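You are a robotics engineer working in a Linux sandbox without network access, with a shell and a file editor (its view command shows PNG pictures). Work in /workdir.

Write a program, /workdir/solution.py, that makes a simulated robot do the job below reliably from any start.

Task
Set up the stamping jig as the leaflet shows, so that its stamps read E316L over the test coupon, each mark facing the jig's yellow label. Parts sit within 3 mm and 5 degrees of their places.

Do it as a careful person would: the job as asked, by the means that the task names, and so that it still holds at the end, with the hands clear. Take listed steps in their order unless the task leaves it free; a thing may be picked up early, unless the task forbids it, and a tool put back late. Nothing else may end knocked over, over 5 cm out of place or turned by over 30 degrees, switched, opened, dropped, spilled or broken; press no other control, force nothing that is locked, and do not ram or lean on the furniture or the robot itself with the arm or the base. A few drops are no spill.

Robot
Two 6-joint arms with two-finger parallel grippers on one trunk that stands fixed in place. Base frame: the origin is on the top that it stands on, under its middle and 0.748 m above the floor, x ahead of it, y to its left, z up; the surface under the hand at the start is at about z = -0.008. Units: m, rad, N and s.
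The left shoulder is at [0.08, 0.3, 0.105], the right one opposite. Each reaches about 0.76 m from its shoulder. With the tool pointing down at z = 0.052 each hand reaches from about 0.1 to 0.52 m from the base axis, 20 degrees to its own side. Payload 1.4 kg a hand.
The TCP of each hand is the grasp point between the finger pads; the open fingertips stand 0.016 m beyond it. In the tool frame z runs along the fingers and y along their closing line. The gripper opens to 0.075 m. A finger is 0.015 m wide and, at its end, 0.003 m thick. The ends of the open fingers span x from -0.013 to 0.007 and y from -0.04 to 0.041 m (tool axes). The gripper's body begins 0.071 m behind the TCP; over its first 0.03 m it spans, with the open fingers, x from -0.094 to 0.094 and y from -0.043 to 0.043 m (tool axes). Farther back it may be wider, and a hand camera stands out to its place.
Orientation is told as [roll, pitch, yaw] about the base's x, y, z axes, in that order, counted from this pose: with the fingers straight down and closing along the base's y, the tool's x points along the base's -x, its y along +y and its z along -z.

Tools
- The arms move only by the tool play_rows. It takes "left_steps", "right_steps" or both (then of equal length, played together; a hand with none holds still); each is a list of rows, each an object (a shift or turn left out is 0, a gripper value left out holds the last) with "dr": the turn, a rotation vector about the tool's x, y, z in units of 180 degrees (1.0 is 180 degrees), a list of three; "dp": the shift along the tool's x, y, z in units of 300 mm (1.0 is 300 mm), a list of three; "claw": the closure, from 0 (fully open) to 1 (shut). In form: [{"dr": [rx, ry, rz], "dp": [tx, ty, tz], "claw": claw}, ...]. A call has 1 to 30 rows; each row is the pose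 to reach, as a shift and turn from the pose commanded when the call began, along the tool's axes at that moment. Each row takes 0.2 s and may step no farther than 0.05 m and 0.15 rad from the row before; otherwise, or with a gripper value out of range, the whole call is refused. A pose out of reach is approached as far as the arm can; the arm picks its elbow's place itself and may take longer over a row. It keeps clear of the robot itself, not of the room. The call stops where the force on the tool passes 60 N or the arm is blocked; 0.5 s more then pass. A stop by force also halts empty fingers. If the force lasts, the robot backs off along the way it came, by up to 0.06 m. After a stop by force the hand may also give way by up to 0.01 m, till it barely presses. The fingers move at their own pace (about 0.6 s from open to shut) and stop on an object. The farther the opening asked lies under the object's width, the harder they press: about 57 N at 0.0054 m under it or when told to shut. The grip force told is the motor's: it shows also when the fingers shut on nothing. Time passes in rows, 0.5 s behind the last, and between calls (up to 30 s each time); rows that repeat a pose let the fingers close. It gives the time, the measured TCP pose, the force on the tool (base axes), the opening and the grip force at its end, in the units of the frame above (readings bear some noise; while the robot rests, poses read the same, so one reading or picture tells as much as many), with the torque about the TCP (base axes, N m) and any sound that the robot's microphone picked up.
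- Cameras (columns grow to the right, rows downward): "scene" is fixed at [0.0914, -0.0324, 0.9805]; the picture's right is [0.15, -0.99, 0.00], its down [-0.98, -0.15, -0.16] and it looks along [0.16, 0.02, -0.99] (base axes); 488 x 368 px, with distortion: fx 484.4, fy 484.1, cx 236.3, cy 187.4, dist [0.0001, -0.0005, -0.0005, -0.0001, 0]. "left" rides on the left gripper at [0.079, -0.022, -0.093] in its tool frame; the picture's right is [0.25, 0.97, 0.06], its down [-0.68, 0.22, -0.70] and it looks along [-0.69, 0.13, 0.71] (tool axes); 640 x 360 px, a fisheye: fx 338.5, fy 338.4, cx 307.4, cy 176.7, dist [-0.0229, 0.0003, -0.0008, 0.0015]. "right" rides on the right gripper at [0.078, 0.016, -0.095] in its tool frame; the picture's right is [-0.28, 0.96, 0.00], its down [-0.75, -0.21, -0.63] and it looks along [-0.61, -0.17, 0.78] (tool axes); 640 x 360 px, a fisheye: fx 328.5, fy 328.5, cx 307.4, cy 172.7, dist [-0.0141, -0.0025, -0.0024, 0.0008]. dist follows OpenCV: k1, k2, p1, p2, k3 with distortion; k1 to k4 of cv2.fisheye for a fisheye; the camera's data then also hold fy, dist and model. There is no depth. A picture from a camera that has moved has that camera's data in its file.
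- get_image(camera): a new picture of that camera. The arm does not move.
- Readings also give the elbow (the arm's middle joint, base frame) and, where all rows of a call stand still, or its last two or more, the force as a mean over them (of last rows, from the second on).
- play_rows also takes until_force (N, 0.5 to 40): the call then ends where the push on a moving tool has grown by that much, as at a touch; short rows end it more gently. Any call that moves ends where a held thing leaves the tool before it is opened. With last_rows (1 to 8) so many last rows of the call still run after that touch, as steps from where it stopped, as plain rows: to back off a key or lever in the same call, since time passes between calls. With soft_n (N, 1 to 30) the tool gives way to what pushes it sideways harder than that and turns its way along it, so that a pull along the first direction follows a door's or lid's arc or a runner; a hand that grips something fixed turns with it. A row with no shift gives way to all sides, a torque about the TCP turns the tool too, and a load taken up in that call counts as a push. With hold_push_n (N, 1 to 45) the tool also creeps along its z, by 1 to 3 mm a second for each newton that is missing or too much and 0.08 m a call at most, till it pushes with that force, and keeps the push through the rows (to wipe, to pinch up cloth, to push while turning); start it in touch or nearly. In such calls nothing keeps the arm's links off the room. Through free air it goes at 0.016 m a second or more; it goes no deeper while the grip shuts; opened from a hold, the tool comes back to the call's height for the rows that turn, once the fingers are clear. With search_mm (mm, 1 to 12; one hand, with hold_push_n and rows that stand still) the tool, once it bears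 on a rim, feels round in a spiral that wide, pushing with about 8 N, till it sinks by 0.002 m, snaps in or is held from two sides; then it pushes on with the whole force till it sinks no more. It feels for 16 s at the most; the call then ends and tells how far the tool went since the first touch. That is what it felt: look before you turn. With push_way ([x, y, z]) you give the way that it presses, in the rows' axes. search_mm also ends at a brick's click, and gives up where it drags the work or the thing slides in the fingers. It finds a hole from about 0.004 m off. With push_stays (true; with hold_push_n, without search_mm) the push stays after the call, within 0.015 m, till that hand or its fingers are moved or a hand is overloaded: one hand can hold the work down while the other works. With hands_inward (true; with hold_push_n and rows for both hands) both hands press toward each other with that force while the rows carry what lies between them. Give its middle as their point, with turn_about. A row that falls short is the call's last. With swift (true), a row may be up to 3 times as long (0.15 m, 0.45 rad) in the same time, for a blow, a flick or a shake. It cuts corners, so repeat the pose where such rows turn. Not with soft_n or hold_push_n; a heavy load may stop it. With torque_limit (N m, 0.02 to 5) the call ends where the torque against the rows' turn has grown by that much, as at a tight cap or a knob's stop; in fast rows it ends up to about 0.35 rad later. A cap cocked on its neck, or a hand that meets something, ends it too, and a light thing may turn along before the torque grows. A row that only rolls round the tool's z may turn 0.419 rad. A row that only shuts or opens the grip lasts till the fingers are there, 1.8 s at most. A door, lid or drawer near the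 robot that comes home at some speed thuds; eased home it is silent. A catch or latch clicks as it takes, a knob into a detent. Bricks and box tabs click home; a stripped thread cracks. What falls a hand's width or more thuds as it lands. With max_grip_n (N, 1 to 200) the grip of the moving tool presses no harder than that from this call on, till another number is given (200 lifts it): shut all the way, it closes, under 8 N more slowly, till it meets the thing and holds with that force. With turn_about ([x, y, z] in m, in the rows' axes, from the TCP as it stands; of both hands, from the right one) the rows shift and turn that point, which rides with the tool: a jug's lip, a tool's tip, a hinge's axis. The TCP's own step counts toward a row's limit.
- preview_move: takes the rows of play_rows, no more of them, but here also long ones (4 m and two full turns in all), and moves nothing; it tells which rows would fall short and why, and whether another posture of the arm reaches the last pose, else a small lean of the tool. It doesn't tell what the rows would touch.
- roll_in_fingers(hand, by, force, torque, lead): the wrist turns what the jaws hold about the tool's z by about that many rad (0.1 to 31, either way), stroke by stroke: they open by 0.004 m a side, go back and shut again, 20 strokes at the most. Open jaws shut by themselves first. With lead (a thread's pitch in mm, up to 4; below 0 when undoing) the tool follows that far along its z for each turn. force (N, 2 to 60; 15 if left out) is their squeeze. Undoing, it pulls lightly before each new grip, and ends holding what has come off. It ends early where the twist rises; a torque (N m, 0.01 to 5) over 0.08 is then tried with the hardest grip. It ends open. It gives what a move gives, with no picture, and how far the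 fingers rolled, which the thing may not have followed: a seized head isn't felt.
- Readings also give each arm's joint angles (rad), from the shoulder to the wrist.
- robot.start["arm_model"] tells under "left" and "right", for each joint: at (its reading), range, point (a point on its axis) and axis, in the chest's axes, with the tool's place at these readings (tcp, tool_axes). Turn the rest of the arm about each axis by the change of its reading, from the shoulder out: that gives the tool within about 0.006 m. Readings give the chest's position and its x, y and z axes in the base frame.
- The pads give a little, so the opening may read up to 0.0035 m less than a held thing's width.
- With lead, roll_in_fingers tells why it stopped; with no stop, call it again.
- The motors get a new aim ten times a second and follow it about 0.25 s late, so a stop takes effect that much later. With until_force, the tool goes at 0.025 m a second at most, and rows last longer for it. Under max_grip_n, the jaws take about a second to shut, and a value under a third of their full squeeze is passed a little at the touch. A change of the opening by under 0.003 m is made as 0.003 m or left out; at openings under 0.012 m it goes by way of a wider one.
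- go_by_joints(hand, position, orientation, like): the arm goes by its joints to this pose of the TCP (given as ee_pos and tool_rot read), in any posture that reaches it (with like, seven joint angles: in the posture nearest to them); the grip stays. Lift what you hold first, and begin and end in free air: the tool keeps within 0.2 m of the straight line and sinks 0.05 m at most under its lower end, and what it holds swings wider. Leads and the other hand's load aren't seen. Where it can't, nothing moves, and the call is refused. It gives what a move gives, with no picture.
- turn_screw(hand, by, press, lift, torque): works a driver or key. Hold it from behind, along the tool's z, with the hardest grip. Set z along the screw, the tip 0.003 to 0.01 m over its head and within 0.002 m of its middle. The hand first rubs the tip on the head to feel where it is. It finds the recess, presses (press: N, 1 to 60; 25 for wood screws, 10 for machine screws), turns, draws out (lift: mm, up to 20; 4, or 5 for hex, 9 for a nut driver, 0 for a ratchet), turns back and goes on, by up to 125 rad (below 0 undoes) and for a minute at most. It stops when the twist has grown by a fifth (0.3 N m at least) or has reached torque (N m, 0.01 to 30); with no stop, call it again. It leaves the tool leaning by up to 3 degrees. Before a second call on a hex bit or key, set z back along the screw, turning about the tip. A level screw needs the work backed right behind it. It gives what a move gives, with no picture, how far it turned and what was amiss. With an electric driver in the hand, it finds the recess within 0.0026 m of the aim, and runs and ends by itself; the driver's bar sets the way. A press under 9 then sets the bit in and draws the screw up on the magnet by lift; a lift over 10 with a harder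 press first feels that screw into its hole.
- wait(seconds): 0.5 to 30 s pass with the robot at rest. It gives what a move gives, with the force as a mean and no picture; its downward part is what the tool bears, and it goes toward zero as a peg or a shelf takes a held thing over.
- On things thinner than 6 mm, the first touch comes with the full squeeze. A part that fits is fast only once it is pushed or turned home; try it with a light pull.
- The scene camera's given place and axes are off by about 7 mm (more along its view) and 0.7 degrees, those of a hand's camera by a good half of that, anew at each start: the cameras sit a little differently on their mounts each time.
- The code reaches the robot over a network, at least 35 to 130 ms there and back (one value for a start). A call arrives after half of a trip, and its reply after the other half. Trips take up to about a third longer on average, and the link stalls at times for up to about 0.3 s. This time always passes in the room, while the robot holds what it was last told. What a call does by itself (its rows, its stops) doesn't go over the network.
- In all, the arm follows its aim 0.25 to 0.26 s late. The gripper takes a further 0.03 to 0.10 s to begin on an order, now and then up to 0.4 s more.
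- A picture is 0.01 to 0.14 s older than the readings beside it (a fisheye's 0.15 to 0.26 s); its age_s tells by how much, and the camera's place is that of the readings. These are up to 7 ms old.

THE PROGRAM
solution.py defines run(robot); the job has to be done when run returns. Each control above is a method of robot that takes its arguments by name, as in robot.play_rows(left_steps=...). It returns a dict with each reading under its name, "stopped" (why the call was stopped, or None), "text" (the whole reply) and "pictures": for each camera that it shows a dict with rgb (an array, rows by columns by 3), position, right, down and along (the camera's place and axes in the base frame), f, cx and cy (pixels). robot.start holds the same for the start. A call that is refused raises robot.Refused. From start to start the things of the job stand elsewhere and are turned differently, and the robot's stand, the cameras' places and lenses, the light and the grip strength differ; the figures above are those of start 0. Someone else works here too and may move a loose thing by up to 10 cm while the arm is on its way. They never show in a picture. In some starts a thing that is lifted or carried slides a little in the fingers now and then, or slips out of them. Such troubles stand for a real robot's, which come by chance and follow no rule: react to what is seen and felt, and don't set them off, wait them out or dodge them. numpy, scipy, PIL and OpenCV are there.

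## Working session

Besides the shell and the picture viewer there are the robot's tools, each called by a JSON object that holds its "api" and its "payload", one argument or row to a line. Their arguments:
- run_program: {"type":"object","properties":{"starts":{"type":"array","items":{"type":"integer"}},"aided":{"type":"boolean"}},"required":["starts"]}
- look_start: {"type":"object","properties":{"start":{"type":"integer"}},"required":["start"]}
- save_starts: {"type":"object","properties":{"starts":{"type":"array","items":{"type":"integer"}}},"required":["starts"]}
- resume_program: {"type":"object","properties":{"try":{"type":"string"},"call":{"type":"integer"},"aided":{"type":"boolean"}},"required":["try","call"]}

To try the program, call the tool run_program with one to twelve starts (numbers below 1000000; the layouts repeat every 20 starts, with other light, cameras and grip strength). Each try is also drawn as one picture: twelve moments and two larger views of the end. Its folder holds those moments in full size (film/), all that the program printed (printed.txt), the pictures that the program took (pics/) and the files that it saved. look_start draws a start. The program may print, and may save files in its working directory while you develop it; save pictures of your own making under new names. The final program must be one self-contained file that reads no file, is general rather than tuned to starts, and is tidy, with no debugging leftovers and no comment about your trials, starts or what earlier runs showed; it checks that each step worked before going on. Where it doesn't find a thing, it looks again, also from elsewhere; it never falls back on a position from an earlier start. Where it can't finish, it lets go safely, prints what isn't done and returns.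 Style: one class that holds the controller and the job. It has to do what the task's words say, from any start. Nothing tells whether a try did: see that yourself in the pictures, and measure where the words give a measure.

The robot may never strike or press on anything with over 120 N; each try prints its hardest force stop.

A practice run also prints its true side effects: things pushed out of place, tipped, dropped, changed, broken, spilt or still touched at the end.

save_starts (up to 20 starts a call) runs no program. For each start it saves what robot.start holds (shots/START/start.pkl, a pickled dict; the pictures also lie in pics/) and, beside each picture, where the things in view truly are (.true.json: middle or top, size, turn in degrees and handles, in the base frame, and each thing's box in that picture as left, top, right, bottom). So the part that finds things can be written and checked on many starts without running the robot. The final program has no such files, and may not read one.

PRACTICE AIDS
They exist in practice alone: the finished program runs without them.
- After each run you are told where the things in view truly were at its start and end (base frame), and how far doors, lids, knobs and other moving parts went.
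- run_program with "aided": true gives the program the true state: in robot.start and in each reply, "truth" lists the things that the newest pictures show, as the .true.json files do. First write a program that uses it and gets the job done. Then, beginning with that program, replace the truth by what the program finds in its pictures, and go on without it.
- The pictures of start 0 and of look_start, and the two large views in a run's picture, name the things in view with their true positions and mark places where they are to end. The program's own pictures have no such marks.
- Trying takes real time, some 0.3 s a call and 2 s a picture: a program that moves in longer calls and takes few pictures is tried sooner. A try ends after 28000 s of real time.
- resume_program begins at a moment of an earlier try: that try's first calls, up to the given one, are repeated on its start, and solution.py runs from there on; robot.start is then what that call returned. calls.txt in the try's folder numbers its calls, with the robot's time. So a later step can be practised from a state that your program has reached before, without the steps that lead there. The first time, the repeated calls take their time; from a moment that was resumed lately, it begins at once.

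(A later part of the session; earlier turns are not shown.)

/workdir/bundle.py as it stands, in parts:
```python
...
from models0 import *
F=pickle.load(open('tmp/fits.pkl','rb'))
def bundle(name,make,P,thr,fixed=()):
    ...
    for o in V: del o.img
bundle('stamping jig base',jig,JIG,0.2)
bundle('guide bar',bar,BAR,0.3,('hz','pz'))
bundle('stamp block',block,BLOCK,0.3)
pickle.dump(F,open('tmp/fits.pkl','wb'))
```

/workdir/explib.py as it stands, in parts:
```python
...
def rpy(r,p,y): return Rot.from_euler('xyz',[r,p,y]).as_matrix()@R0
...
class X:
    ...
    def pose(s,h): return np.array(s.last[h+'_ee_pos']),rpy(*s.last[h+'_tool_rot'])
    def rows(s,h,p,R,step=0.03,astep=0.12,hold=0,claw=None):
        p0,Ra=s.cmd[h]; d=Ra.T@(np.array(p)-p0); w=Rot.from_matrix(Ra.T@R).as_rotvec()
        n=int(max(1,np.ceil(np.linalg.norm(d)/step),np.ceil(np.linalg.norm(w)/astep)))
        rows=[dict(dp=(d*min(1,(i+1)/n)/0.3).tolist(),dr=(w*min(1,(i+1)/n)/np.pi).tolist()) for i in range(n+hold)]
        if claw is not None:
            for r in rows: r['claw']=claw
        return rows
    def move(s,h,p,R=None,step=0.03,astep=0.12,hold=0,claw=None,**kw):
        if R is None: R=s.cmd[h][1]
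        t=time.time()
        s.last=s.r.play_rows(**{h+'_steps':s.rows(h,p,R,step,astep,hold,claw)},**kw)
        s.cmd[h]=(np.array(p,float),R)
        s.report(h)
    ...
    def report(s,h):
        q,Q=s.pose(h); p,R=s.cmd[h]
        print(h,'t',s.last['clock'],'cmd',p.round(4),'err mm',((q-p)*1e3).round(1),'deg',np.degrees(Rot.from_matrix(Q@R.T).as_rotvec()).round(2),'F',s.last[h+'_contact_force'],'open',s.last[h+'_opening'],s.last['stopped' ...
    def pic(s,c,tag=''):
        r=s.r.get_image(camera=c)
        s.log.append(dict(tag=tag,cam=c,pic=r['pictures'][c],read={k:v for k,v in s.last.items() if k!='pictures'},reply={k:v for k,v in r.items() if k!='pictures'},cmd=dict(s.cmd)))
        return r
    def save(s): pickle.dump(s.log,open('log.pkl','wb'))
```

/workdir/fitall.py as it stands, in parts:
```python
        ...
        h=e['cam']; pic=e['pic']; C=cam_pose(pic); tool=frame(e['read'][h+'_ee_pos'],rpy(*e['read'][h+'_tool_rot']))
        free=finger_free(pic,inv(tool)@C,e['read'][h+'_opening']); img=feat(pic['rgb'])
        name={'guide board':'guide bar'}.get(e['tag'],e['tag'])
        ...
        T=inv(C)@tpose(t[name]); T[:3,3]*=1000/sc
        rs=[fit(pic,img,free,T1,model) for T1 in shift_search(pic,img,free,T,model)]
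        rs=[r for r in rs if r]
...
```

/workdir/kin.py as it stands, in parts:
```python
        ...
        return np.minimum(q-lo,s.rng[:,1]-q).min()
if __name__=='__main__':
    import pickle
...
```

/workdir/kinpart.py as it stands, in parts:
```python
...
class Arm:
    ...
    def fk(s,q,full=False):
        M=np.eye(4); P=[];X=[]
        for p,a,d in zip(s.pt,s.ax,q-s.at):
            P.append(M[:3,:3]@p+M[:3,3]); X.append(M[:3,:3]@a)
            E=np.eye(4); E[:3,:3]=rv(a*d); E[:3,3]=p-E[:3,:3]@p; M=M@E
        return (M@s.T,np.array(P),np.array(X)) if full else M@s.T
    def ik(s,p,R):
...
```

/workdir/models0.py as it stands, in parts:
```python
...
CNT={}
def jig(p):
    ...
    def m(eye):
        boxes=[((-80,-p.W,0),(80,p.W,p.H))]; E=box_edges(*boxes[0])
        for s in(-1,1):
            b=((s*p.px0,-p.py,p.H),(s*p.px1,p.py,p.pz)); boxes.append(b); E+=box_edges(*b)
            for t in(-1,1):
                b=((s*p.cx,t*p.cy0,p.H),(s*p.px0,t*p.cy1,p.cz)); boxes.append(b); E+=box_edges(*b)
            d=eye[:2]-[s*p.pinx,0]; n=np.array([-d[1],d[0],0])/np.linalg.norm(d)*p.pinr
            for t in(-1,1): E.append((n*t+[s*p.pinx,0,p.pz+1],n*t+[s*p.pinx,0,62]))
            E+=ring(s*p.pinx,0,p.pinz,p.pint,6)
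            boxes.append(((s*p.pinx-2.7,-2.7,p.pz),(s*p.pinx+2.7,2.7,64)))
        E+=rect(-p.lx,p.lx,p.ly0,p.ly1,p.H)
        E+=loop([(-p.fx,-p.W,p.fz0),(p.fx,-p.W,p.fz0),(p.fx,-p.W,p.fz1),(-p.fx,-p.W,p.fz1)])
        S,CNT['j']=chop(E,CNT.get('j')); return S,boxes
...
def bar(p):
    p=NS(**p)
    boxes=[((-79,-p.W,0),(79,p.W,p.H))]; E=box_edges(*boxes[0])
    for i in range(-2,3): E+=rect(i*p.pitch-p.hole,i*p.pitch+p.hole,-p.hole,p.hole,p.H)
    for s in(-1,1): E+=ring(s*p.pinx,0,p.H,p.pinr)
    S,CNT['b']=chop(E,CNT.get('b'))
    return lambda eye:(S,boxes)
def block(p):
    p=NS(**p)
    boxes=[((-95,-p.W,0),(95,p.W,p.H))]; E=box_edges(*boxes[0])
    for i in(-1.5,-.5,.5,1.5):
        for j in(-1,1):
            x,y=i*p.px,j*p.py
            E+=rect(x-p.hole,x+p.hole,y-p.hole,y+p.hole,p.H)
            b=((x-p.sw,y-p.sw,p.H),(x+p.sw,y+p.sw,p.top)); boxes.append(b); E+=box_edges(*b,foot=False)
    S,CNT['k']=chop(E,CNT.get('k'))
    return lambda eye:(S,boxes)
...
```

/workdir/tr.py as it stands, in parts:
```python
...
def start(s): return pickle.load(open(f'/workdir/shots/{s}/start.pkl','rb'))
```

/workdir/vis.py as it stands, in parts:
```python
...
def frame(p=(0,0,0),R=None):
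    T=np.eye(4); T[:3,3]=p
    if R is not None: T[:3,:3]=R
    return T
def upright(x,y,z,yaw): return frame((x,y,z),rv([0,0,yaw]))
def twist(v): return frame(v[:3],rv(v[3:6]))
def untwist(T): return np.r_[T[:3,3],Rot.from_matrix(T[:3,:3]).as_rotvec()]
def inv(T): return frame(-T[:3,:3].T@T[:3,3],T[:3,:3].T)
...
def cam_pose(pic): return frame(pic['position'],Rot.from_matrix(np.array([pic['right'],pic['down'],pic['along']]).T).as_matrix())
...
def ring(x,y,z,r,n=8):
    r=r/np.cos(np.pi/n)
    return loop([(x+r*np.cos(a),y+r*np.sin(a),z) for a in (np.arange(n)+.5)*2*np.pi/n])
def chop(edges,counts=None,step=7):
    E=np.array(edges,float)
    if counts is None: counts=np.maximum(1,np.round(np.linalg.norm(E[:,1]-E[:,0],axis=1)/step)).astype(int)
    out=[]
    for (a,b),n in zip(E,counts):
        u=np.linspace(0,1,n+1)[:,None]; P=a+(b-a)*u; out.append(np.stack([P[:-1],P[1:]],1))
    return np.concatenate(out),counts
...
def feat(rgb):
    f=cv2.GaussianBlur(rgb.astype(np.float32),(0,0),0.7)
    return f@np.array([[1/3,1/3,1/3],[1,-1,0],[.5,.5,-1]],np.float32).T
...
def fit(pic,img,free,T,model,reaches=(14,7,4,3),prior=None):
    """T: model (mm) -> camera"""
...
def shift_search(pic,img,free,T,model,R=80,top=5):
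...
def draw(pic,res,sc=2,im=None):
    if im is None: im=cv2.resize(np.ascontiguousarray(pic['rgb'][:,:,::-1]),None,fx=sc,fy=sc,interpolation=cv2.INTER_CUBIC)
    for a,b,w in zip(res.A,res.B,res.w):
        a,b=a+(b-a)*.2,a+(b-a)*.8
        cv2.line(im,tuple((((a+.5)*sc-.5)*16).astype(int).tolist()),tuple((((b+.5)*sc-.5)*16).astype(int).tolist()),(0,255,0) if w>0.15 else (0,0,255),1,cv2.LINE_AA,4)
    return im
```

View /workdir/tmp/a.png

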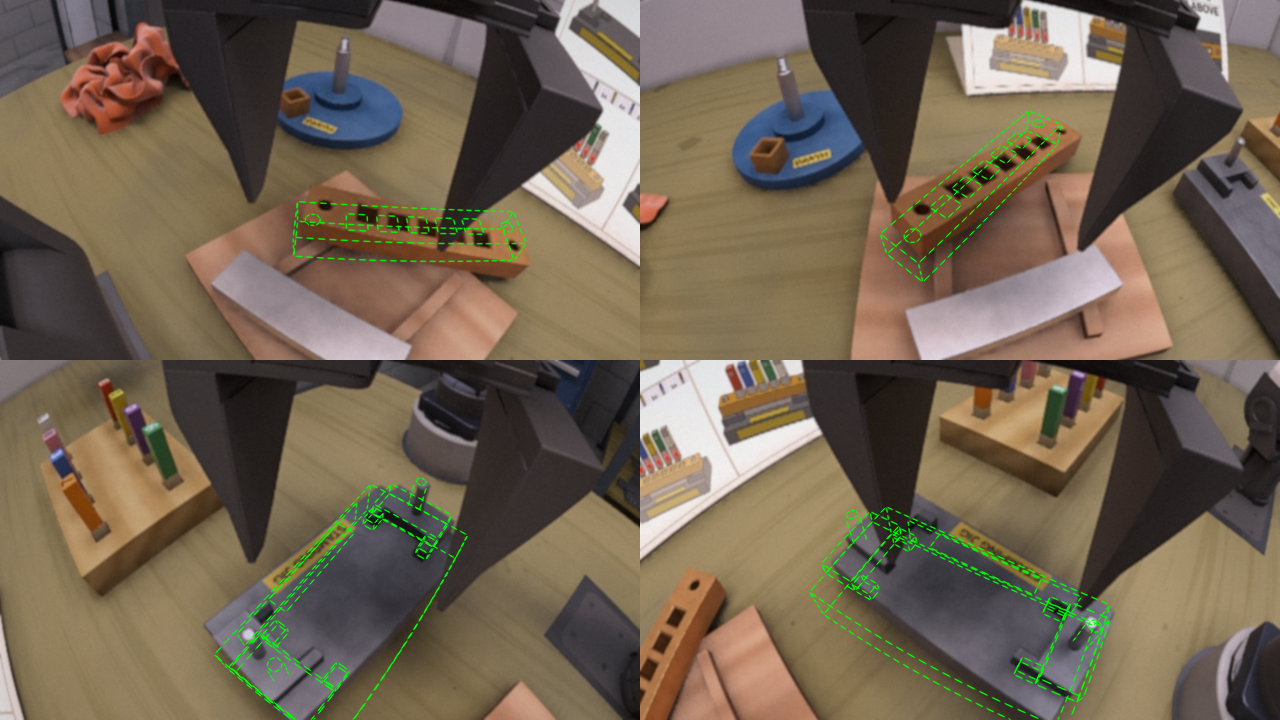

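```bash
cd /workdir; python3 - <<'E'
s=open('models0.py').read()
import re
s=re.sub(r'JIG=dict.*','JIG=dict(L=79.5,W=39.8,H=28,z0=0,px0=56,px1=80,py=23.8,pz=38,cx=44,cy0=16,cy1=23.7,cz=37.3,pinx=67,pinr=3.9,pint=2.6,pinz=65,lx=35.2,ly0=-37.8,ly1=-24.2,fx=60.5,fz0=4,fz1=23)',s)
s=s.replace('boxes=[((-80,-p.W,0),(80,p.W,p.H))]','boxes=[((-p.L,-p.W,p.z0),(p.L,p.W,p.H))]')
s=re.sub(r'BAR=dict.*','BAR=dict(L=78.8,W=14.9,H=20,z0=0,pitch=20,hole=6.4,hz=19.5,pinx=67,pinr=3.9,pz=19.5)',s)
s=s.replace('boxes=[((-79,-p.W,0),(79,p.W,p.H))]','boxes=[((-p.L,-p.W,p.z0),(p.L,p.W,p.H))]').replace('-p.hole,p.hole,p.H)','-p.hole,p.hole,p.hz)').replace('ring(s*p.pinx,0,p.H,p.pinr)','ring(s*p.pinx,0,p.pz,p.pinr)').replace("    S,CNT['b']","    boxes=[((-p.L,-p.W,p.z0),(p.L,p.W,17))]\n    S,CNT['b']")
s=re.sub(r'BLOCK=dict.*','BLOCK=dict(L=95,W=65,H=30,z0=0,px=45,py=35,hole=7.5,sw=5.9,top=83.7)',s)
s=s.replace('boxes=[((-95,-p.W,0),(95,p.W,p.H))]','boxes=[((-p.L,-p.W,p.z0),(p.L,p.W,p.H))]')
open('models0.py','w').write(s)
s=open('fitall.py').read()
s=s.replace("for T1 in shift_search(pic,img,free,T,model)]","for a in(-8,-4,0,4,8) for T1 in shift_search(pic,img,free,T@upright(0,0,0,np.radians(a)),model,60,2)]")
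open('fitall.py','w').write(s)
s=open('bundle.py').read()
s=s.replace("JIG,0.2)","JIG,0.33,('H','pinx'))").replace("('hz','pz')","('H','pitch')").replace("BLOCK,0.3)","BLOCK,0.3,('H','px'))")
open('bundle.py','w').write(s)
E
python3 fitall.py 005:0 005:2 005:5 005:9; python3 bundle.py
cat > errfit.py <<'E'
import pickle
from vis import *; from kin import Arm; from tr import *
from scipy.optimize import least_squares
np.set_printoptions(suppress=True,linewidth=200)
F=pickle.load(open('tmp/fits.pkl','rb'))
for s in(0,2,5,9):
  d=start(s)
  for h in('left','right'):
    A=Arm(d,h); V=[o for o in F if o.s==s and o.h==h and o.res.score>0.33 and len(o.res.w)>70]
    names=sorted(set(o.name for o in V))
    for o in V:
        o.qr=A.ik(o.tool[:3,3],o.tool[:3,:3]); o.qc=A.ik(*o.cmd); o.F0=inv(A.fk(o.qr))
        T,P,X=A.fk(o.qr,True); com=[(P[1]+P[2])/2,(P[2]+P[3])/2,P[5]]; ms=[1.47,0.98,1.4]
        o.tau=np.array([sum(m*np.cross(c-P[j],[0,0,-9.81])@X[j] for k,(c,m) in enumerate(zip(com,ms)) if k+1>=min(j,3)) for j in range(6)])
    for mode in('off','off+sag+lash'):
        def res(x,full=False):
            out=[]
            for o in V:
                dq=x[:6]+(x[25:31]*o.tau+x[31:37]*np.tanh((o.qc-o.qr)/0.003))*(mode!='off')
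                C=A.fk(o.qr+dq)@o.F0@o.C@twist(x[6:12]); k=names.index(o.name)
                T=inv(C)@o.obj@twist(x[12+6*k:18+6*k]); T[:3,3]*=1000/(o.sc+x[24])
                e=untwist(inv(o.res.T)@T); out.append(np.r_[e[:3],np.degrees(e[3:])])
            if full: return np.array(out)
            pr=np.r_[[.05]*6,[.003]*3,[.005]*3,*[[.0005]*3+([.1,.1,.01] if n=='guide bar' else [.001,.001,.005]) for n in names],.003,[.005]*6,[.01]*6]
            if 'guide bar' in names: pr[12+6*names.index('guide bar')+2]=0.01
            return np.r_[(np.array(out)/[.5,.5,.5,.2,.2,.2]).ravel(),x/pr]
        x=least_squares(res,np.zeros(37),loss='soft_l1',x_scale=.01).x; r=res(x,True)
        print(s,h,mode,len(V),'rms',(1.48*np.median(abs(r),0)).round(2),'dq',np.degrees(x[:6]).round(1),'mount',(x[6:9]*1e3).round(1),np.degrees(x[9:12]).round(1))
        if mode!='off': print('      sag deg/Nm',np.degrees(x[25:31]).round(2),'lash',np.degrees(x[31:37]).round(2))
E
python3 errfit.py
```

```text
0 0.9625668449197861 bar0.55 bar0.50 bar0.58 bar0.66 bar0.62 bar0.54 bar0.52 ase0.45 ase0.49 ase0.47 ase0.49 ase0.55 ase0.39 ase0.50 ase0.44 ase0.48 ock0.41 ock0.40 ock0.39 ock0.41 ock0.38 ock0.37 ock0.42 ock0.38 ase0.36 ase0.37 ase0.40 ase0.42 ase0.38 ase0.39
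2 0.9786096256684492 bar0.50 bar0.50 bar0.57 bar0.48 bar0.56 bar0.54 bar0.54 ase0.38 ase0.39 ase0.40 ase0.42 ase0.40 ase0.43 ase0.52 ase0.46 ase0.44 ock0.55 ock0.52 ock0.53 ock0.55 ock0.49 ock0.53 ock0.50 ock0.54 ase0.59 ase0.48 ase0.50 ase0.49 ase0.48 ase0.44
5 1.0628342245989306 bar0.40 bar0.34 bar0.15 bar0.36 bar0.44 bar0.30 bar0.40 ase0.37 ase0.37 ase0.41 ase0.42 ase0.39 ase0.39 ase0.49 ase0.39 ase0.41 ock0.47 ock0.55 ock0.48 ock0.54 ock0.57 ock0.55 ock0.54 ock0.57 ase0.49 ase0.48 ase0.49 ase0.55 ase0.51 ase0.45
9 0.9558823529411764 bar0.56 bar0.56 bar0.47 bar0.49 bar0.52 bar0.55 bar0.61 ase0.44 ase0.52 ase0.48 ase0.48 ase0.45 ase0.47 ase0.49 ase0.47 ase0.49 ock0.44 ock0.39 ock0.43 ock0.43 ock0.46 ock0.42 ock0.43 ock0.43 ase0.41 ase0.41 ase0.44 ase0.44 ase0.43 ase0.49
stamping jig base 60 0.473 L=78.96, W=39.70, z0=4.01, px0=55.93, px1=80.15, py=23.73, pz=37.74, cx=43.89, cy0=16.09, cy1=23.68, cz=37.61, pinr=3.74, pint=2.63, pinz=64.81, lx=35.26, ly0=-37.76, ly1=-24.21, fx=60.52, fz0=4.35, fz1=23.11 
  sd [0.05 0.02 0.11 0.03 0.04 0.03 0.04 0.03 0.03 0.03 0.05 0.02 0.02 0.07
 0.03 0.03 0.03 0.11 0.15 0.1 ]
guide bar 26 0.55 L=78.62, W=14.84, z0=0.56, hole=6.19, hz=19.46, pinx=66.98, pinr=3.65, pz=19.30 
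  sd [0.09 0.03 0.1  0.02 0.05 0.08 0.03 0.07]
stamp block 32 0.476 L=95.01, W=65.00, z0=1.37, py=35.00, hole=7.47, sw=5.85, top=83.63 
  sd [0.03 0.03 0.16 0.01 0.02 0.01 0.05]
0 left off 16 rms [0.75 1.01 1.03 0.15 0.24 0.28] dq [0.9 0.3 0.3 0.1 3.  0.8] mount [-2.1  7.4 -7. ] [-0.2  0.1  0.2]
0 left off+sag+lash 16 rms [0.52 0.5  0.44 0.09 0.26 0.21] dq [ 1.   0.2 -1.2 -0.2  3.   1. ] mount [-1.9  7.3 -6.6] [-0.2  0.1  0.2]
      sag deg/Nm [-0.    0.04  0.35  0.24 -0.01 -0.  ] lash [-0.19 -0.03  0.07  0.02 -0.02 -0.06]
0 right off 14 rms [0.72 0.65 0.68 0.21 0.12 0.25] dq [-0.5  0.4 -0.2  1.5  1.6  4.1] mount [ 3.5 -1.1 -4.9] [-0.4  0.2  0.1]
0 right off+sag+lash 14 rms [0.45 0.3  0.72 0.15 0.15 0.15] dq [-0.4  0.1 -1.   1.1  1.7  3.8] mount [ 3.  -0.3 -5.7] [-0.4  0.2  0.1]
      sag deg/Nm [ 0.    0.07  0.23  0.33 -0.03  0.  ] lash [-0.24 -0.06 -0.05 -0.06  0.04 -0.07]
2 left off 16 rms [0.61 1.53 0.93 0.47 0.26 0.27] dq [ 1.4 -0.3  1.3 -2.2  0.9 -0.5] mount [ 5.4 -1.3  4.4] [-0.2 -0.2 -0.3]
2 left off+sag+lash 16 rms [0.66 0.56 0.74 0.4  0.24 0.24] dq [ 1.5 -0.8  2.5 -2.8  1.  -0.6] mount [5.5 0.1 3.8] [-0.3 -0.1 -0.3]
      sag deg/Nm [ 0.    0.05 -0.13  1.29 -0.05 -0.  ] lash [-0.19 -0.03 -0.05  0.07 -0.05 -0.03]
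2 right off 14 rms [0.43 0.36 0.56 0.1  0.13 0.27] dq [-0.4  0.4 -0.2  0.9 -0.4 -4.5] mount [ 5.2  5.7 10.7] [-0.3  0.2  0.1]
2 right off+sag+lash 14 rms [0.28 0.44 0.21 0.19 0.11 0.06] dq [-0.4 -0.3 -0.9  0.4 -0.4 -4.5] mount [5.1 7.6 8.9] [-0.3  0.2  0.1]
      sag deg/Nm [ 0.    0.11  0.24  0.16  0.01 -0.  ] lash [-0.15 -0.12 -0.05 -0.03 -0.02 -0.07]
5 left off 14 rms [0.84 0.65 0.42 0.21 0.24 0.29] dq [-0.4 -0.1  1.5 -0.8 -0.5  7.9] mount [ 1.3  4.  -7.2] [ 0.2  0.1 -0. ]
5 left off+sag+lash 14 rms [0.21 0.67 0.23 0.22 0.2  0.18] dq [-0.5 -0.9  0.2 -0.5 -0.5  7.6] mount [ 1.6  2.2 -4.7] [ 0.3  0.1 -0. ]
      sag deg/Nm [0.   0.13 0.2  0.67 0.04 0.  ] lash [-0.18 -0.01  0.03  0.01 -0.04 -0.17]
5 right off 14 rms [0.78 0.45 0.45 0.25 0.18 0.17] dq [ 1.4 -0.1  0.9 -1.7  2.4  0.8] mount [ 4.4 -1.5  0.8] [-0.3 -0.1 -0.3]
5 right off+sag+lash 14 rms [0.54 0.26 0.29 0.25 0.16 0.12] dq [ 1.6 -0.7  0.1 -1.6  2.5  0.8] mount [ 4.3 -2.9  1.8] [-0.3 -0.1 -0.3]
      sag deg/Nm [ 0.    0.12  0.12  0.46 -0.01 -0.  ] lash [-0.2  -0.07 -0.08 -0.03 -0.05 -0.15]
9 left off 16 rms [1.06 0.6  0.51 0.29 0.2  0.24] dq [-0.1  0.8 -0.7  0.8  0.9 -3.2] mount [ 1.5  2.5 -1.2] [-0.1  0.  -0. ]
9 left off+sag+lash 16 rms [0.31 0.29 0.28 0.29 0.2  0.13] dq [-0.1  1.3 -2.3  0.6  0.9 -3.4] mount [ 1.5  3.  -1.2] [-0.2 -0.  -0. ]
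      sag deg/Nm [ 0.   -0.05  0.35  0.23 -0.04  0.  ] lash [-0.21 -0.07 -0.03 -0.06 -0.04 -0.12]
9 right off 14 rms [0.67 0.66 0.52 0.27 0.22 0.18] dq [ 0.1  0.8  0.3  0.1  0.7 -3.4] mount [-4.8  2.1 -5.8] [-0.6  0.1  0.1]
9 right off+sag+lash 14 rms [0.62 0.36 0.25 0.19 0.11 0.2 ] dq [ 0.1  0.3 -0.9  0.5  0.7 -3.3] mount [-4.6 -0.2 -2.7] [-0.7  0.1  0.1]
      sag deg/Nm [-0.    0.06  0.15  0.36  0.1   0.  ] lash [-0.21 -0.09 -0.   -0.05 -0.09 -0.1 ]
```

```bash
cd /workdir; cat explib.py kinpart.py > solution.py; cat >> solution.py <<'E'
def run(robot):
    X.report=lambda s,h:None
    x=X(robot); A={h:Arm(robot.start,h) for h in('left','right')}
    x.move('left',[0.25,0.10,0.135],rpy(0,0,0),claw=0.84)
    x.move('right',[0.28,-0.10,0.20],rpy(0,-0.55,1.57)); x.pic('right','side')
    x.move('right',[0.27,-0.02,0.19],rpy(0,-0.6,1.57)); x.pic('right','side')
    x.move('right',[0.27,-0.10,0.20],rpy(0,-0.55,1.57))
    x.move('left',[0.25,0.14,0.135],rpy(0,0,-1.57))
    x.move('right',[0.26,-0.06,0.19],rpy(0,-0.6,1.57)); x.pic('right','side')
    x.move('left',[0.25,0.3,0.135],rpy(0,0,0))
    h='right'; a=A[h]
    x.move(h,[0.24,-0.02,0.14],rpy(0,-0.2,0.3),hold=2)
    q0=a.ik(*x.cmd[h]); T0=a.fk(q0); p0,R0_=x.cmd[h]
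    rec=[]
    def go(dq,hold):
        T=a.fk(q0+dq); x.move(h,p0+T[:3,3]-T0[:3,3],T[:3,:3]@T0[:3,:3].T@R0_,hold=hold)
        rec.append((dq.copy(),a.ik(*x.pose(h))-q0,x.last['clock'],x.last[h+'_contact_force']))
    for v in [0,0,4,8,12,16,20,24,24,20,16,12,8,4,0,-4,-8,-12,-16,-16]: go(np.ones(6)*v*1e-3,0)
    x.last=robot.wait(seconds=5); rec.append((np.ones(6)*-0.016,a.ik(*x.pose(h))-q0,x.last['clock'],x.last[h+'_contact_force']))
    for v in [-17,-18,-19,-20,-21,-22,20,20,-20,-20]: go(np.ones(6)*v*1e-3,1)
    pickle.dump(rec,open('rec.pkl','wb'))
    x.save()
E
```

```text
(no output)
```

{"api": "run_program", "payload": {
  "starts": [9],
  "aided": true
}}

```text
start 9: the program ran to its end; ended at 50 s after 42 calls; force stops 0; side effects: none; picture: runs/006_start9/film.png
truly, at the start (base frame, m): stamping jig base middle [0.295, 0.017, 0.025], turned 169.0 degrees; test coupon middle [0.212, 0.181, 0.019], turned 80.0 degrees; guide bar middle [0.279, 0.155, 0.023], turned 83.0 degrees; green stamp middle [0.335, -0.157, 0.036], turned 83.0 degrees; white stamp middle [0.274, -0.106, 0.036], turned -100.0 degrees; blue stamp middle [0.257, -0.234, 0.036], turned 83.0 degrees; yellow stamp middle [0.263, -0.191, 0.036], turned 79.0 degrees; red stamp middle [0.324, -0.243, 0.036], turned -11.0 degrees; pink stamp middle [0.329, -0.2, 0.036], turned -97.0 degrees; stamp block middle [0.299, -0.174, 0.009], turned -97.0 degrees; orange stamp middle [0.34, -0.114, 0.036], turned -97.0 degrees; purple stamp middle [0.268, -0.149, 0.036], turned -97.0 degrees; turntable base middle [0.491, 0.458, 0.039], turned -61.0 degrees; guide board middle [0.251, 0.174, 0.004], turned -100.0 degrees; leaflet middle [0.566, 0.048, 0.127],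 turned -84.0 degrees; blanket middle [0.282, 0.638, 0.016], its own corners [[0.2, 0.63, -0.003], [0.307, 0.573, -0.005], [0.373, 0.549, -0.005], [0.332, 0.729, -0.005]], 18% lying open
truly, at the end (base frame, m): stamping jig base middle [0.295, 0.017, 0.025], turned 169.0 degrees; test coupon middle [0.212, 0.181, 0.019], turned 80.0 degrees; guide bar middle [0.279, 0.155, 0.023], turned 83.0 degrees; green stamp middle [0.335, -0.157, 0.036], turned 83.0 degrees; white stamp middle [0.274, -0.106, 0.036], turned -100.0 degrees; blue stamp middle [0.257, -0.234, 0.036], turned 83.0 degrees; yellow stamp middle [0.263, -0.191, 0.036], turned 79.0 degrees; red stamp middle [0.324, -0.243, 0.036], turned -11.0 degrees; purple stamp middle [0.268, -0.149, 0.036], turned -97.0 degrees; orange stamp middle [0.34, -0.114, 0.036], turned -97.0 degrees; guide board middle [0.251, 0.174, 0.004], turned -100.0 degrees; stamp block middle [0.299, -0.174, 0.009], turned -97.0 degrees; pink stamp middle [0.329, -0.2, 0.036], turned -97.0 degrees; turntable base middle [0.491, 0.458, 0.039], turned -61.0 degrees; leaflet middle [0.566, 0.048, 0.127], turned -84.0 degrees; blanket middle [0.282, 0.638, 0.016], its own corners [[0.2, 0.63, -0.003], [0.307, 0.573, -0.005], [0.373, 0.549, -0.005], [0.332, 0.729, -0.005]], 18% lying open
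```

```bash
cd /workdir; python3 - <<'E'
import pickle,glob,numpy as np,cv2
np.set_printoptions(suppress=True,linewidth=200)
d=sorted(glob.glob('runs/*_start9'))[-1]
for dq,r,t,f in pickle.load(open(d+'/rec.pkl','rb')): print(round(dq[0]*1e3),(r*1e3).round(1),t,f)
L=pickle.load(open(d+'/log.pkl','rb'))
ims=[(255*(e['pic']['rgb'][::-1,::-1,::-1]/255.)**0.6).astype(np.uint8)[:,130:510] for e in L]
cv2.imwrite('tmp/a.png',cv2.resize(np.hstack(ims),None,fx=1.4,fy=1.4,interpolation=cv2.INTER_CUBIC))
E
```

```text
0 [ -2.3 -15.9  18.4  -9.   -3.4  -8.9] 20.1 [-0.2, -2.0, -1.1]
0 [ -2.3 -15.9  18.4  -9.   -3.4  -8.9] 20.9 [-0.7, -1.5, -0.7]
4 [-1.3 -6.1 13.9 -1.8 -2.2 -4.4] 21.7 [0.5, -1.6, 0.0]
8 [ 3.3 -0.4 10.3  4.3  1.7 -2.9] 22.5 [-0.2, -1.1, -0.1]
12 [ 4.7 -0.3 11.4  4.3  3.1  1.6] 23.2 [1.0, -0.9, 0.2]
16 [10.   7.7 14.6 12.   7.3  9.1] 24.0 [-1.6, -1.7, 0.1]
20 [14.2 12.  13.7 14.3 11.1  7. ] 24.8 [-0.8, -0.9, 0.5]
24 [19.2 14.8 18.3 17.6 15.8 16.1] 25.5 [-0.7, -1.5, -0.3]
24 [20.1 16.6 19.8 19.5 15.7 17.6] 26.3 [0.0, -0.2, 0.2]
20 [20.3 15.6 20.7 19.6 15.7 17.8] 27.1 [-0.4, -1.1, -0.3]
16 [17.7 16.3 18.9 19.1 15.5 17. ] 27.8 [-0.6, -0.1, -0.4]
12 [16.8 15.2 20.2 15.5 16.  17.7] 28.6 [-0.4, 0.1, -0.4]
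8 [14.3 15.  18.7 11.  14.7 17.5] 29.4 [-0.7, 1.5, 0.6]
4 [ 6.8 11.4 16.7  4.5  9.7 13.6] 30.1 [1.3, 0.6, -0.8]
0 [5.4 9.6 8.5 4.  8.1 8. ] 31.0 [-0.3, 2.2, -0.6]
-4 [2.  9.1 4.8 0.2 4.7 3.7] 31.8 [-0.5, 1.0, -0.7]
-8 [-3.6  6.8 -2.9  0.5  0.7  1.9] 32.6 [0.0, 0.0, -0.8]
-12 [-5.4  3.9 -5.9 -1.9 -1.7 -3.8] 33.4 [0.6, 0.4, 0.5]
-16 [-11.1   0.2  -8.1  -5.8  -7.6  -3.7] 34.1 [-0.4, 0.0, -0.3]
-16 [-11.5   0.   -7.9  -5.9  -7.7  -4.1] 34.9 [0.6, 0.7, -0.6]
-16 [-11.5   0.1  -8.4  -5.5  -7.7  -4.1] 40.5 [0.6, -0.3, -0.4]
-17 [-13.3  -8.3  -6.  -11.3 -11.5 -11.3] 41.4 [-0.2, 0.4, -1.1]
-18 [-13.3  -8.3  -5.5 -11.7 -11.5 -11.3] 42.4 [0.2, 0.2, -0.4]
-19 [-16.4  -8.3 -14.4 -11.7 -11.4 -13.5] 43.4 [0.5, -0.5, 0.1]
-20 [-16.1  -9.6 -18.8 -14.4 -10.6 -12.5] 44.3 [0.2, 1.5, 0.8]
-21 [-16.1  -9.6 -18.8 -14.4 -10.6 -12.5] 45.3 [-1.2, 0.3, 0.0]
-22 [-21.3 -10.1 -18.3 -14.2 -19.  -19.3] 46.3 [0.6, -0.5, -0.1]
20 [16.   9.6  9.  14.8 12.3 11. ] 47.5 [1.1, 0.6, 1.4]
20 [17.2  9.8 11.5 15.7 12.  11.6] 48.4 [-0.2, 0.4, 1.1]
-20 [-15.3  -6.6  -2.5 -15.8 -10.7 -11.2] 49.4 [-0.6, 0.5, -0.7]
-20 [-15.3  -6.6  -2.5 -15.8 -10.7 -11.2] 50.4 [0.3, 0.3, -1.0]
```

View /workdir/tmp/a.png

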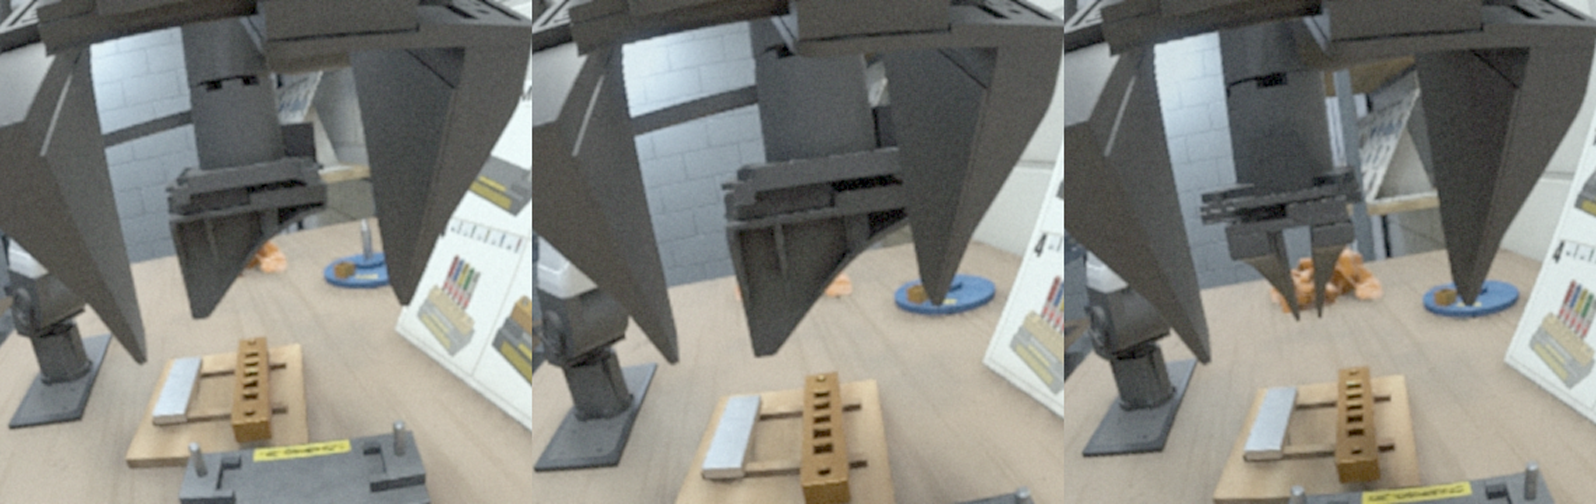

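```bash
cd /workdir; cat explib.py kinpart.py > solution.py; cat >> solution.py <<'E'
def run(robot):
    X.report=lambda s,h:None
    x=X(robot); A={h:Arm(robot.start,h) for h in('left','right')}
    h='right'; a=A[h]
    x.move(h,[0.3,-0.25,0.15],rpy(0,-0.2,0.3),hold=0)
    x.move(h,[0.24,-0.02,0.14],rpy(0,-0.2,0.3),hold=2)
    q0=a.ik(*x.cmd[h]); T0=a.fk(q0); p0,R0_=x.cmd[h]
    rec=[]
    def seq(tag,dqs):
        pa,Ra=x.cmd[h]; rows=[]
        for dq in dqs:
            T=a.fk(q0+np.ones(6)*dq*1e-3); p,R=p0+T[:3,3]-T0[:3,3],T[:3,:3]@T0[:3,:3].T@R0_
            rows.append(dict(dp=(Ra.T@(p-pa)/0.3).tolist(),dr=(Rot.from_matrix(Ra.T@R).as_rotvec()/np.pi).tolist()))
        x.last=robot.play_rows(right_steps=rows); x.cmd[h]=(p,R)
        rec.append((tag,np.ones(6)*dqs[-1],(a.ik(*x.pose(h))-q0)*1e3,(np.array(x.last[h+'_joint angles'])[[0,1,3,4,5,6]]-q0)*1e3))
    for k in range(4): seq('stroke',[-20,-40,-40,-25,-12,-4,0,0])
    for k in range(1,7): seq('stroke+',[-20,-40,-40,-25+k,-12+k,-4+k,k,k])
    for k in range(7,21): seq('ramp',[k,k])
    for k in (0,0,1,2,3,4,5): seq('dither',[k+(-1)**i*a_ for i,a_ in enumerate(np.linspace(24,0,17))])
    for k in (0,0,1,2,3,4,5): seq('dither2',[k+(-1)**(i//2)*a_ for i,a_ in enumerate(np.repeat(np.linspace(18,0,12),2))])
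    for k in (8,10,12,14,16,18,20,22,24): seq('pulse%d'%k,[5+k,5,5])
    pickle.dump(rec,open('rec.pkl','wb'))
E
```

```text
(no output)
```

{"api": "run_program", "payload": {
  "starts": [9],
  "aided": true
}}

```text
start 9: the program ran to its end; ended at 115 s after 49 calls; force stops 0; side effects: none; picture: runs/007_start9/film.png
truly, at the start (base frame, m): stamping jig base middle [0.295, 0.017, 0.025], turned 169.0 degrees; test coupon middle [0.212, 0.181, 0.019], turned 80.0 degrees; guide bar middle [0.279, 0.155, 0.023], turned 83.0 degrees; green stamp middle [0.335, -0.157, 0.036], turned 83.0 degrees; white stamp middle [0.274, -0.106, 0.036], turned -100.0 degrees; blue stamp middle [0.257, -0.234, 0.036], turned 83.0 degrees; yellow stamp middle [0.263, -0.191, 0.036], turned 79.0 degrees; red stamp middle [0.324, -0.243, 0.036], turned -11.0 degrees; pink stamp middle [0.329, -0.2, 0.036], turned -97.0 degrees; stamp block middle [0.299, -0.174, 0.009], turned -97.0 degrees; orange stamp middle [0.34, -0.114, 0.036], turned -97.0 degrees; purple stamp middle [0.268, -0.149, 0.036], turned -97.0 degrees; turntable base middle [0.491, 0.458, 0.039], turned -61.0 degrees; guide board middle [0.251, 0.174, 0.004], turned -100.0 degrees; leaflet middle [0.566, 0.048, 0.127], turned -84.0 degrees; blanket middle [0.282, 0.638, 0.016], its own corners [[0.2, 0.63, -0.003], [0.307, 0.573, -0.005], [0.373, 0.549, -0.005], [0.332, 0.729, -0.005]], 18% lying open
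truly, at the end (base frame, m): stamping jig base middle [0.295, 0.017, 0.025], turned 169.0 degrees; test coupon middle [0.212, 0.181, 0.019], turned 80.0 degrees; guide bar middle [0.279, 0.155, 0.023], turned 83.0 degrees; green stamp middle [0.335, -0.157, 0.036], turned 83.0 degrees; white stamp middle [0.274, -0.106, 0.036], turned -100.0 degrees; blue stamp middle [0.257, -0.234, 0.036], turned 83.0 degrees; yellow stamp middle [0.263, -0.191, 0.036], turned 79.0 degrees; red stamp middle [0.324, -0.243, 0.036], turned -11.0 degrees; purple stamp middle [0.268, -0.149, 0.036], turned -97.0 degrees; orange stamp middle [0.34, -0.114, 0.036], turned -97.0 degrees; stamp block middle [0.299, -0.174, 0.009], turned -97.0 degrees; pink stamp middle [0.329, -0.2, 0.036], turned -97.0 degrees; turntable base middle [0.491, 0.458, 0.039], turned -61.0 degrees; guide board middle [0.251, 0.174, 0.004], turned -100.0 degrees; leaflet middle [0.566, 0.048, 0.127], turned -84.0 degrees; blanket middle [0.282, 0.638, 0.016], its own corners [[0.2, 0.63, -0.003], [0.307, 0.573, -0.005], [0.373, 0.549, -0.005], [0.332, 0.729, -0.005]], 18% lying open
```

```bash
cd /workdir; python3 - <<'E'
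import pickle,glob,numpy as np,cv2
np.set_printoptions(suppress=True,linewidth=200)
d=sorted(glob.glob('runs/*_start9'))[-1]
for t,dq,r,j in pickle.load(open(d+'/rec.pkl','rb')): print(t,round(dq[0]),*r.round(1))
E
```

```text
stroke 0 -5.2 -8.3 -1.9 -9.7 -7.4 -7.6
stroke 0 -4.8 -10.8 -9.7 -4.9 -10.9 -4.0
stroke 0 -4.3 -7.3 -10.5 -2.5 -11.1 -3.8
stroke 0 -5.3 -8.7 -4.8 -7.0 -10.0 -9.7
stroke+ 1 -5.0 -4.4 -9.1 -3.1 -8.1 -5.0
stroke+ 2 -1.1 -6.3 -7.7 -2.3 -2.8 -3.2
stroke+ 3 -3.6 -1.7 -9.9 0.8 -3.9 -4.9
stroke+ 4 -5.3 -3.6 -2.4 -2.6 -6.1 -6.3
stroke+ 5 -1.0 -3.2 -7.0 0.0 -3.0 -4.2
stroke+ 6 0.4 2.0 -7.2 4.2 0.4 -1.6
ramp 7 1.3 0.5 -2.1 2.1 -1.0 -2.6
ramp 8 2.7 1.1 3.0 2.9 0.6 -0.4
ramp 9 4.2 1.7 6.5 6.1 1.9 -1.9
ramp 10 5.3 2.1 5.9 6.9 2.6 3.1
ramp 11 6.2 3.2 5.4 6.5 2.7 4.0
ramp 12 7.0 1.4 10.0 5.2 3.0 4.9
ramp 13 10.1 8.4 11.2 7.7 6.8 4.4
ramp 14 11.5 8.6 10.6 8.3 7.0 5.8
ramp 15 12.3 8.9 10.3 10.4 7.7 10.7
ramp 16 12.2 8.0 11.8 9.8 7.7 10.7
ramp 17 12.7 10.0 15.4 11.6 7.4 8.0
ramp 18 12.8 9.9 15.1 12.3 7.7 10.2
ramp 19 12.2 12.5 16.3 10.9 8.8 12.8
ramp 20 12.8 12.9 15.8 11.7 8.2 12.5
dither 0 -3.7 4.6 -5.3 3.7 -1.0 -4.3
dither 0 -1.7 7.7 -9.5 3.7 -2.4 -3.4
dither 1 -3.9 6.6 -1.8 -0.2 -0.7 -3.2
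dither 2 -0.5 6.7 0.4 3.3 0.1 -1.2
dither 3 1.3 6.3 -1.2 3.1 2.3 0.3
dither 4 1.5 10.3 0.7 5.1 0.8 -0.5
dither 5 1.1 11.9 0.2 4.5 1.5 -0.8
dither2 0 -2.7 3.2 -2.7 1.0 0.2 -4.4
dither2 0 -0.4 11.1 -5.8 -3.2 1.0 0.9
dither2 1 -2.3 6.0 -3.8 1.3 -0.5 -0.9
dither2 2 -2.5 10.1 -0.2 1.8 -1.4 -3.0
dither2 3 -0.8 7.2 8.5 1.7 0.9 -0.7
dither2 4 2.7 12.0 5.2 2.8 4.1 0.2
dither2 5 1.2 15.2 1.8 6.0 1.4 -0.9
pulse8 5 0.0 13.4 2.7 4.2 1.4 0.5
pulse10 5 -1.0 13.3 2.9 4.7 2.0 -0.4
pulse12 5 2.1 15.3 0.7 11.8 7.4 3.5
pulse14 5 2.9 14.0 4.0 9.8 5.6 6.3
pulse16 5 3.3 13.2 5.0 8.0 5.1 9.4
pulse18 5 7.1 14.2 4.1 11.2 9.1 10.5
pulse20 5 3.0 15.1 4.2 11.4 6.1 7.7
pulse22 5 5.1 15.7 5.5 12.2 9.5 4.1
pulse24 5 7.2 17.1 4.5 11.8 12.5 6.3
```

```bash
cd /workdir; python3 - <<'E'
import pickle,glob,numpy as np,cv2
from kin import *; from tr import *; from vis import *
np.set_printoptions(suppress=True,linewidth=200)
a=Arm(start(9),'right'); q0=a.ik(np.array([0.24,-0.02,0.14]),rpy(0,-0.2,0.3))
d=sorted(glob.glob('runs/*_start9'))[-1]
for t,dq,r,j in pickle.load(open(d+'/rec.pkl','rb'))[:38]: print(t,round(dq[0]),*j.round(0).astype(int),' tcp',*((a.fk(q0+r/1e3)-a.fk(q0))[:3,3]*1e3).round(1))
for s in (0,9):
  L=pickle.load(open(f'runs/005_start{s}/log.pkl','rb'))
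  for h in('left','right'):
    a=Arm(start(s),h)
    M=[inv(frame(e['read'][h+'_ee_pos'],rpy(*e['read'][h+'_tool_rot'])))@cam_pose(e['pic']) for e in L if e['cam']==h]
    N=[inv(a.fk(np.array(e['read'][h+'_joint angles'])[[0,1,3,4,5,6]]))@cam_pose(e['pic']) for e in L if e['cam']==h]
    for M in(M,N): print(h,(np.std([untwist(m@inv(M[0])) for m in M],0)*1e3).round(2))
E
```

```text
stroke 0 -4 -8 -5 -7 -8 -7  tcp 1.9 1.5 3.2
stroke 0 -4 -12 -10 -5 -12 -3  tcp 1.5 2.4 6.0
stroke 0 -4 -6 -11 -2 -10 -3  tcp 1.2 2.3 5.1
stroke 0 -4 -10 -5 -5 -10 -9  tcp 1.6 1.6 4.1
stroke+ 1 -4 -3 -11 0 -8 -5  tcp 1.8 1.8 3.8
stroke+ 2 -1 -6 -8 -2 -3 -3  tcp 1.1 1.6 4.0
stroke+ 3 -3 -1 -10 2 -3 -3  tcp 1.6 1.1 3.1
stroke+ 4 -4 -3 -3 0 -7 -5  tcp 1.3 0.2 1.8
stroke+ 5 -1 -5 -5 -2 -3 -3  tcp 0.7 1.1 2.8
stroke+ 6 1 1 -6 3 0 -2  tcp 0.3 0.5 1.2
ramp 7 3 1 -3 3 0 -2  tcp -0.5 0.2 0.4
ramp 8 3 1 4 3 0 0  tcp -1.4 -0.7 -1.1
ramp 9 4 1 8 5 0 -2  tcp -2.5 -1.9 -2.2
ramp 10 6 1 8 5 2 5  tcp -2.8 -1.6 -2.2
ramp 11 6 1 8 5 2 5  tcp -2.9 -1.2 -2.4
ramp 12 6 1 9 5 2 5  tcp -3.5 -1.7 -3.0
ramp 13 11 9 9 9 7 5  tcp -4.2 -2.1 -5.5
ramp 14 11 9 9 9 7 5  tcp -4.6 -1.8 -5.4
ramp 15 11 9 9 10 7 11  tcp -5.0 -1.9 -5.4
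ramp 16 11 9 11 10 7 11  tcp -5.1 -2.1 -5.5
ramp 17 13 9 16 10 7 11  tcp -5.9 -3.1 -7.0
ramp 18 13 9 16 12 7 11  tcp -6.0 -3.1 -6.9
ramp 19 13 11 16 12 7 12  tcp -5.6 -3.1 -8.0
ramp 20 13 11 16 12 7 14  tcp -5.9 -3.0 -8.0
dither 0 -3 4 -5 2 -1 -3  tcp 1.2 -0.4 -0.1
dither 0 -3 9 -10 3 -3 -3  tcp 1.0 1.0 -0.0
dither 1 -3 6 -1 0 0 -3  tcp 1.4 -0.2 -1.6
dither 2 -1 6 1 3 0 -2  tcp -0.2 -0.7 -2.2
dither 3 1 6 -1 3 2 0  tcp -0.2 -0.2 -1.7
dither 4 3 9 1 5 2 2  tcp -0.9 -0.7 -3.4
dither 5 3 11 1 3 2 0  tcp -0.5 -0.6 -3.8
dither2 0 -3 4 -5 2 -1 -5  tcp 1.1 -0.3 -0.3
dither2 0 -1 11 -5 -4 0 2  tcp 1.6 1.9 -2.0
dither2 1 -3 4 -3 0 0 0  tcp 1.0 0.2 -0.9
dither2 2 -3 9 1 2 -1 -2  tcp 0.5 -0.5 -3.1
dither2 3 -1 8 8 2 0 0  tcp -0.8 -2.0 -4.4
dither2 4 3 13 4 3 2 0  tcp -1.0 -1.1 -5.1
dither2 5 1 15 2 7 0 0  tcp -0.9 -1.1 -5.2
left [0.17 0.11 0.11 0.63 0.68 0.84]
left [0.19 0.23 0.22 0.61 0.7  0.95]
right [0.16 0.15 0.14 0.7  0.71 0.58]
right [0.27 0.28 0.23 0.76 0.75 0.56]
left [0.12 0.19 0.15 1.03 0.8  0.53]
left [0.22 0.31 0.21 1.27 0.96 0.77]
right [0.15 0.17 0.19 0.94 0.75 0.9 ]
right [0.26 0.2  0.23 0.53 1.18 0.77]
```

```bash
cd /workdir; cat > fing.py <<'E'
import pickle
from vis import *; from tr import *; from explib import rpy
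np.set_printoptions(suppress=True,linewidth=200)
def cams():
    out=[]
    for s in range(40):
        d=start(s)
        for h in('left','right'):
            pic=d['pictures'][h]; M=inv(frame(d[h+'_ee_pos'],rpy(*d[h+'_tool_rot'])))@cam_pose(pic)
            V=[(pic,d[h+'_opening'])]
            if s in(0,2,5,9):
                L=[e for e in pickle.load(open(f'runs/005_start{s}/log.pkl','rb')) if e['cam']==h]
                V+=[(e['pic'],e['read'][h+'_opening']) for e in L[:7]]
            T=inv(M); T[:3,3]*=1000
            out.append(NS(s=s,h=h,T0=T,T=T,V=V))
    return out
P0=dict(xa=4,ya=0,za=16,ta=2.5,xc=-6,zc=16,xd=5.5,yd=7,zd=-3,xe=8,ye=24,ze=-50,xf=8,yf=2.5,xg=-42,yg=2)
CNT={}
def fingers(p,w):
    p=NS(**p)
    def m(eye):
        E=[]; flags=[]
        for s in(-1,1):
            v=lambda x,y,z:(x,s*(w*500+y),z)
            A,B,C,D,Ee,F,G=v(p.xa,p.ya,p.za),v(p.xa,p.ya+p.ta,p.za),v(p.xc,p.ya,p.zc),v(p.xd,p.yd,p.zd),v(p.xe,p.ye,p.ze),v(p.xf,p.yf,-50),v(p.xg,p.yg,-45)
            E+=[(A,B),(B,D),(D,Ee),(A,F),(A,C),(C,G)]
            inner=s*eye[1]<w*500+3.5
            hid=w<0.006
            flags+=[1,1,1,not inner and not hid,inner and not hid,inner and not hid]
        S,CNT['f']=chop(E,CNT.get('f'),4)
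        S[~np.repeat(np.array(flags,bool),CNT['f'])]+=[0,0,-500]
        return S,[((500,500,500),(501,501,501))]
    return m
if __name__=='__main__':
    C=cams(); free=np.ones((360,640),np.uint8); free[:4]=0; free[-4:]=0
    ims=[]
    for c in C[18:20]:
        for pic,w in (c.V[2],c.V[4]):
            img=feat(pic['rgb']); m=fingers(P0,w)
            r=max([fit(pic,img,free,T,m) for T in shift_search(pic,img,free,c.T,m,25,3)],key=lambda r:r.w.sum())
            ims.append(draw(pic,r,1.5)[::-1,::-1][:440,100:860])
    cv2.imwrite('tmp/a.png',np.vstack([np.hstack(ims[i:i+2]) for i in range(0,len(ims),2)]))
E
python3 fing.py
```

```text
(no output)
```

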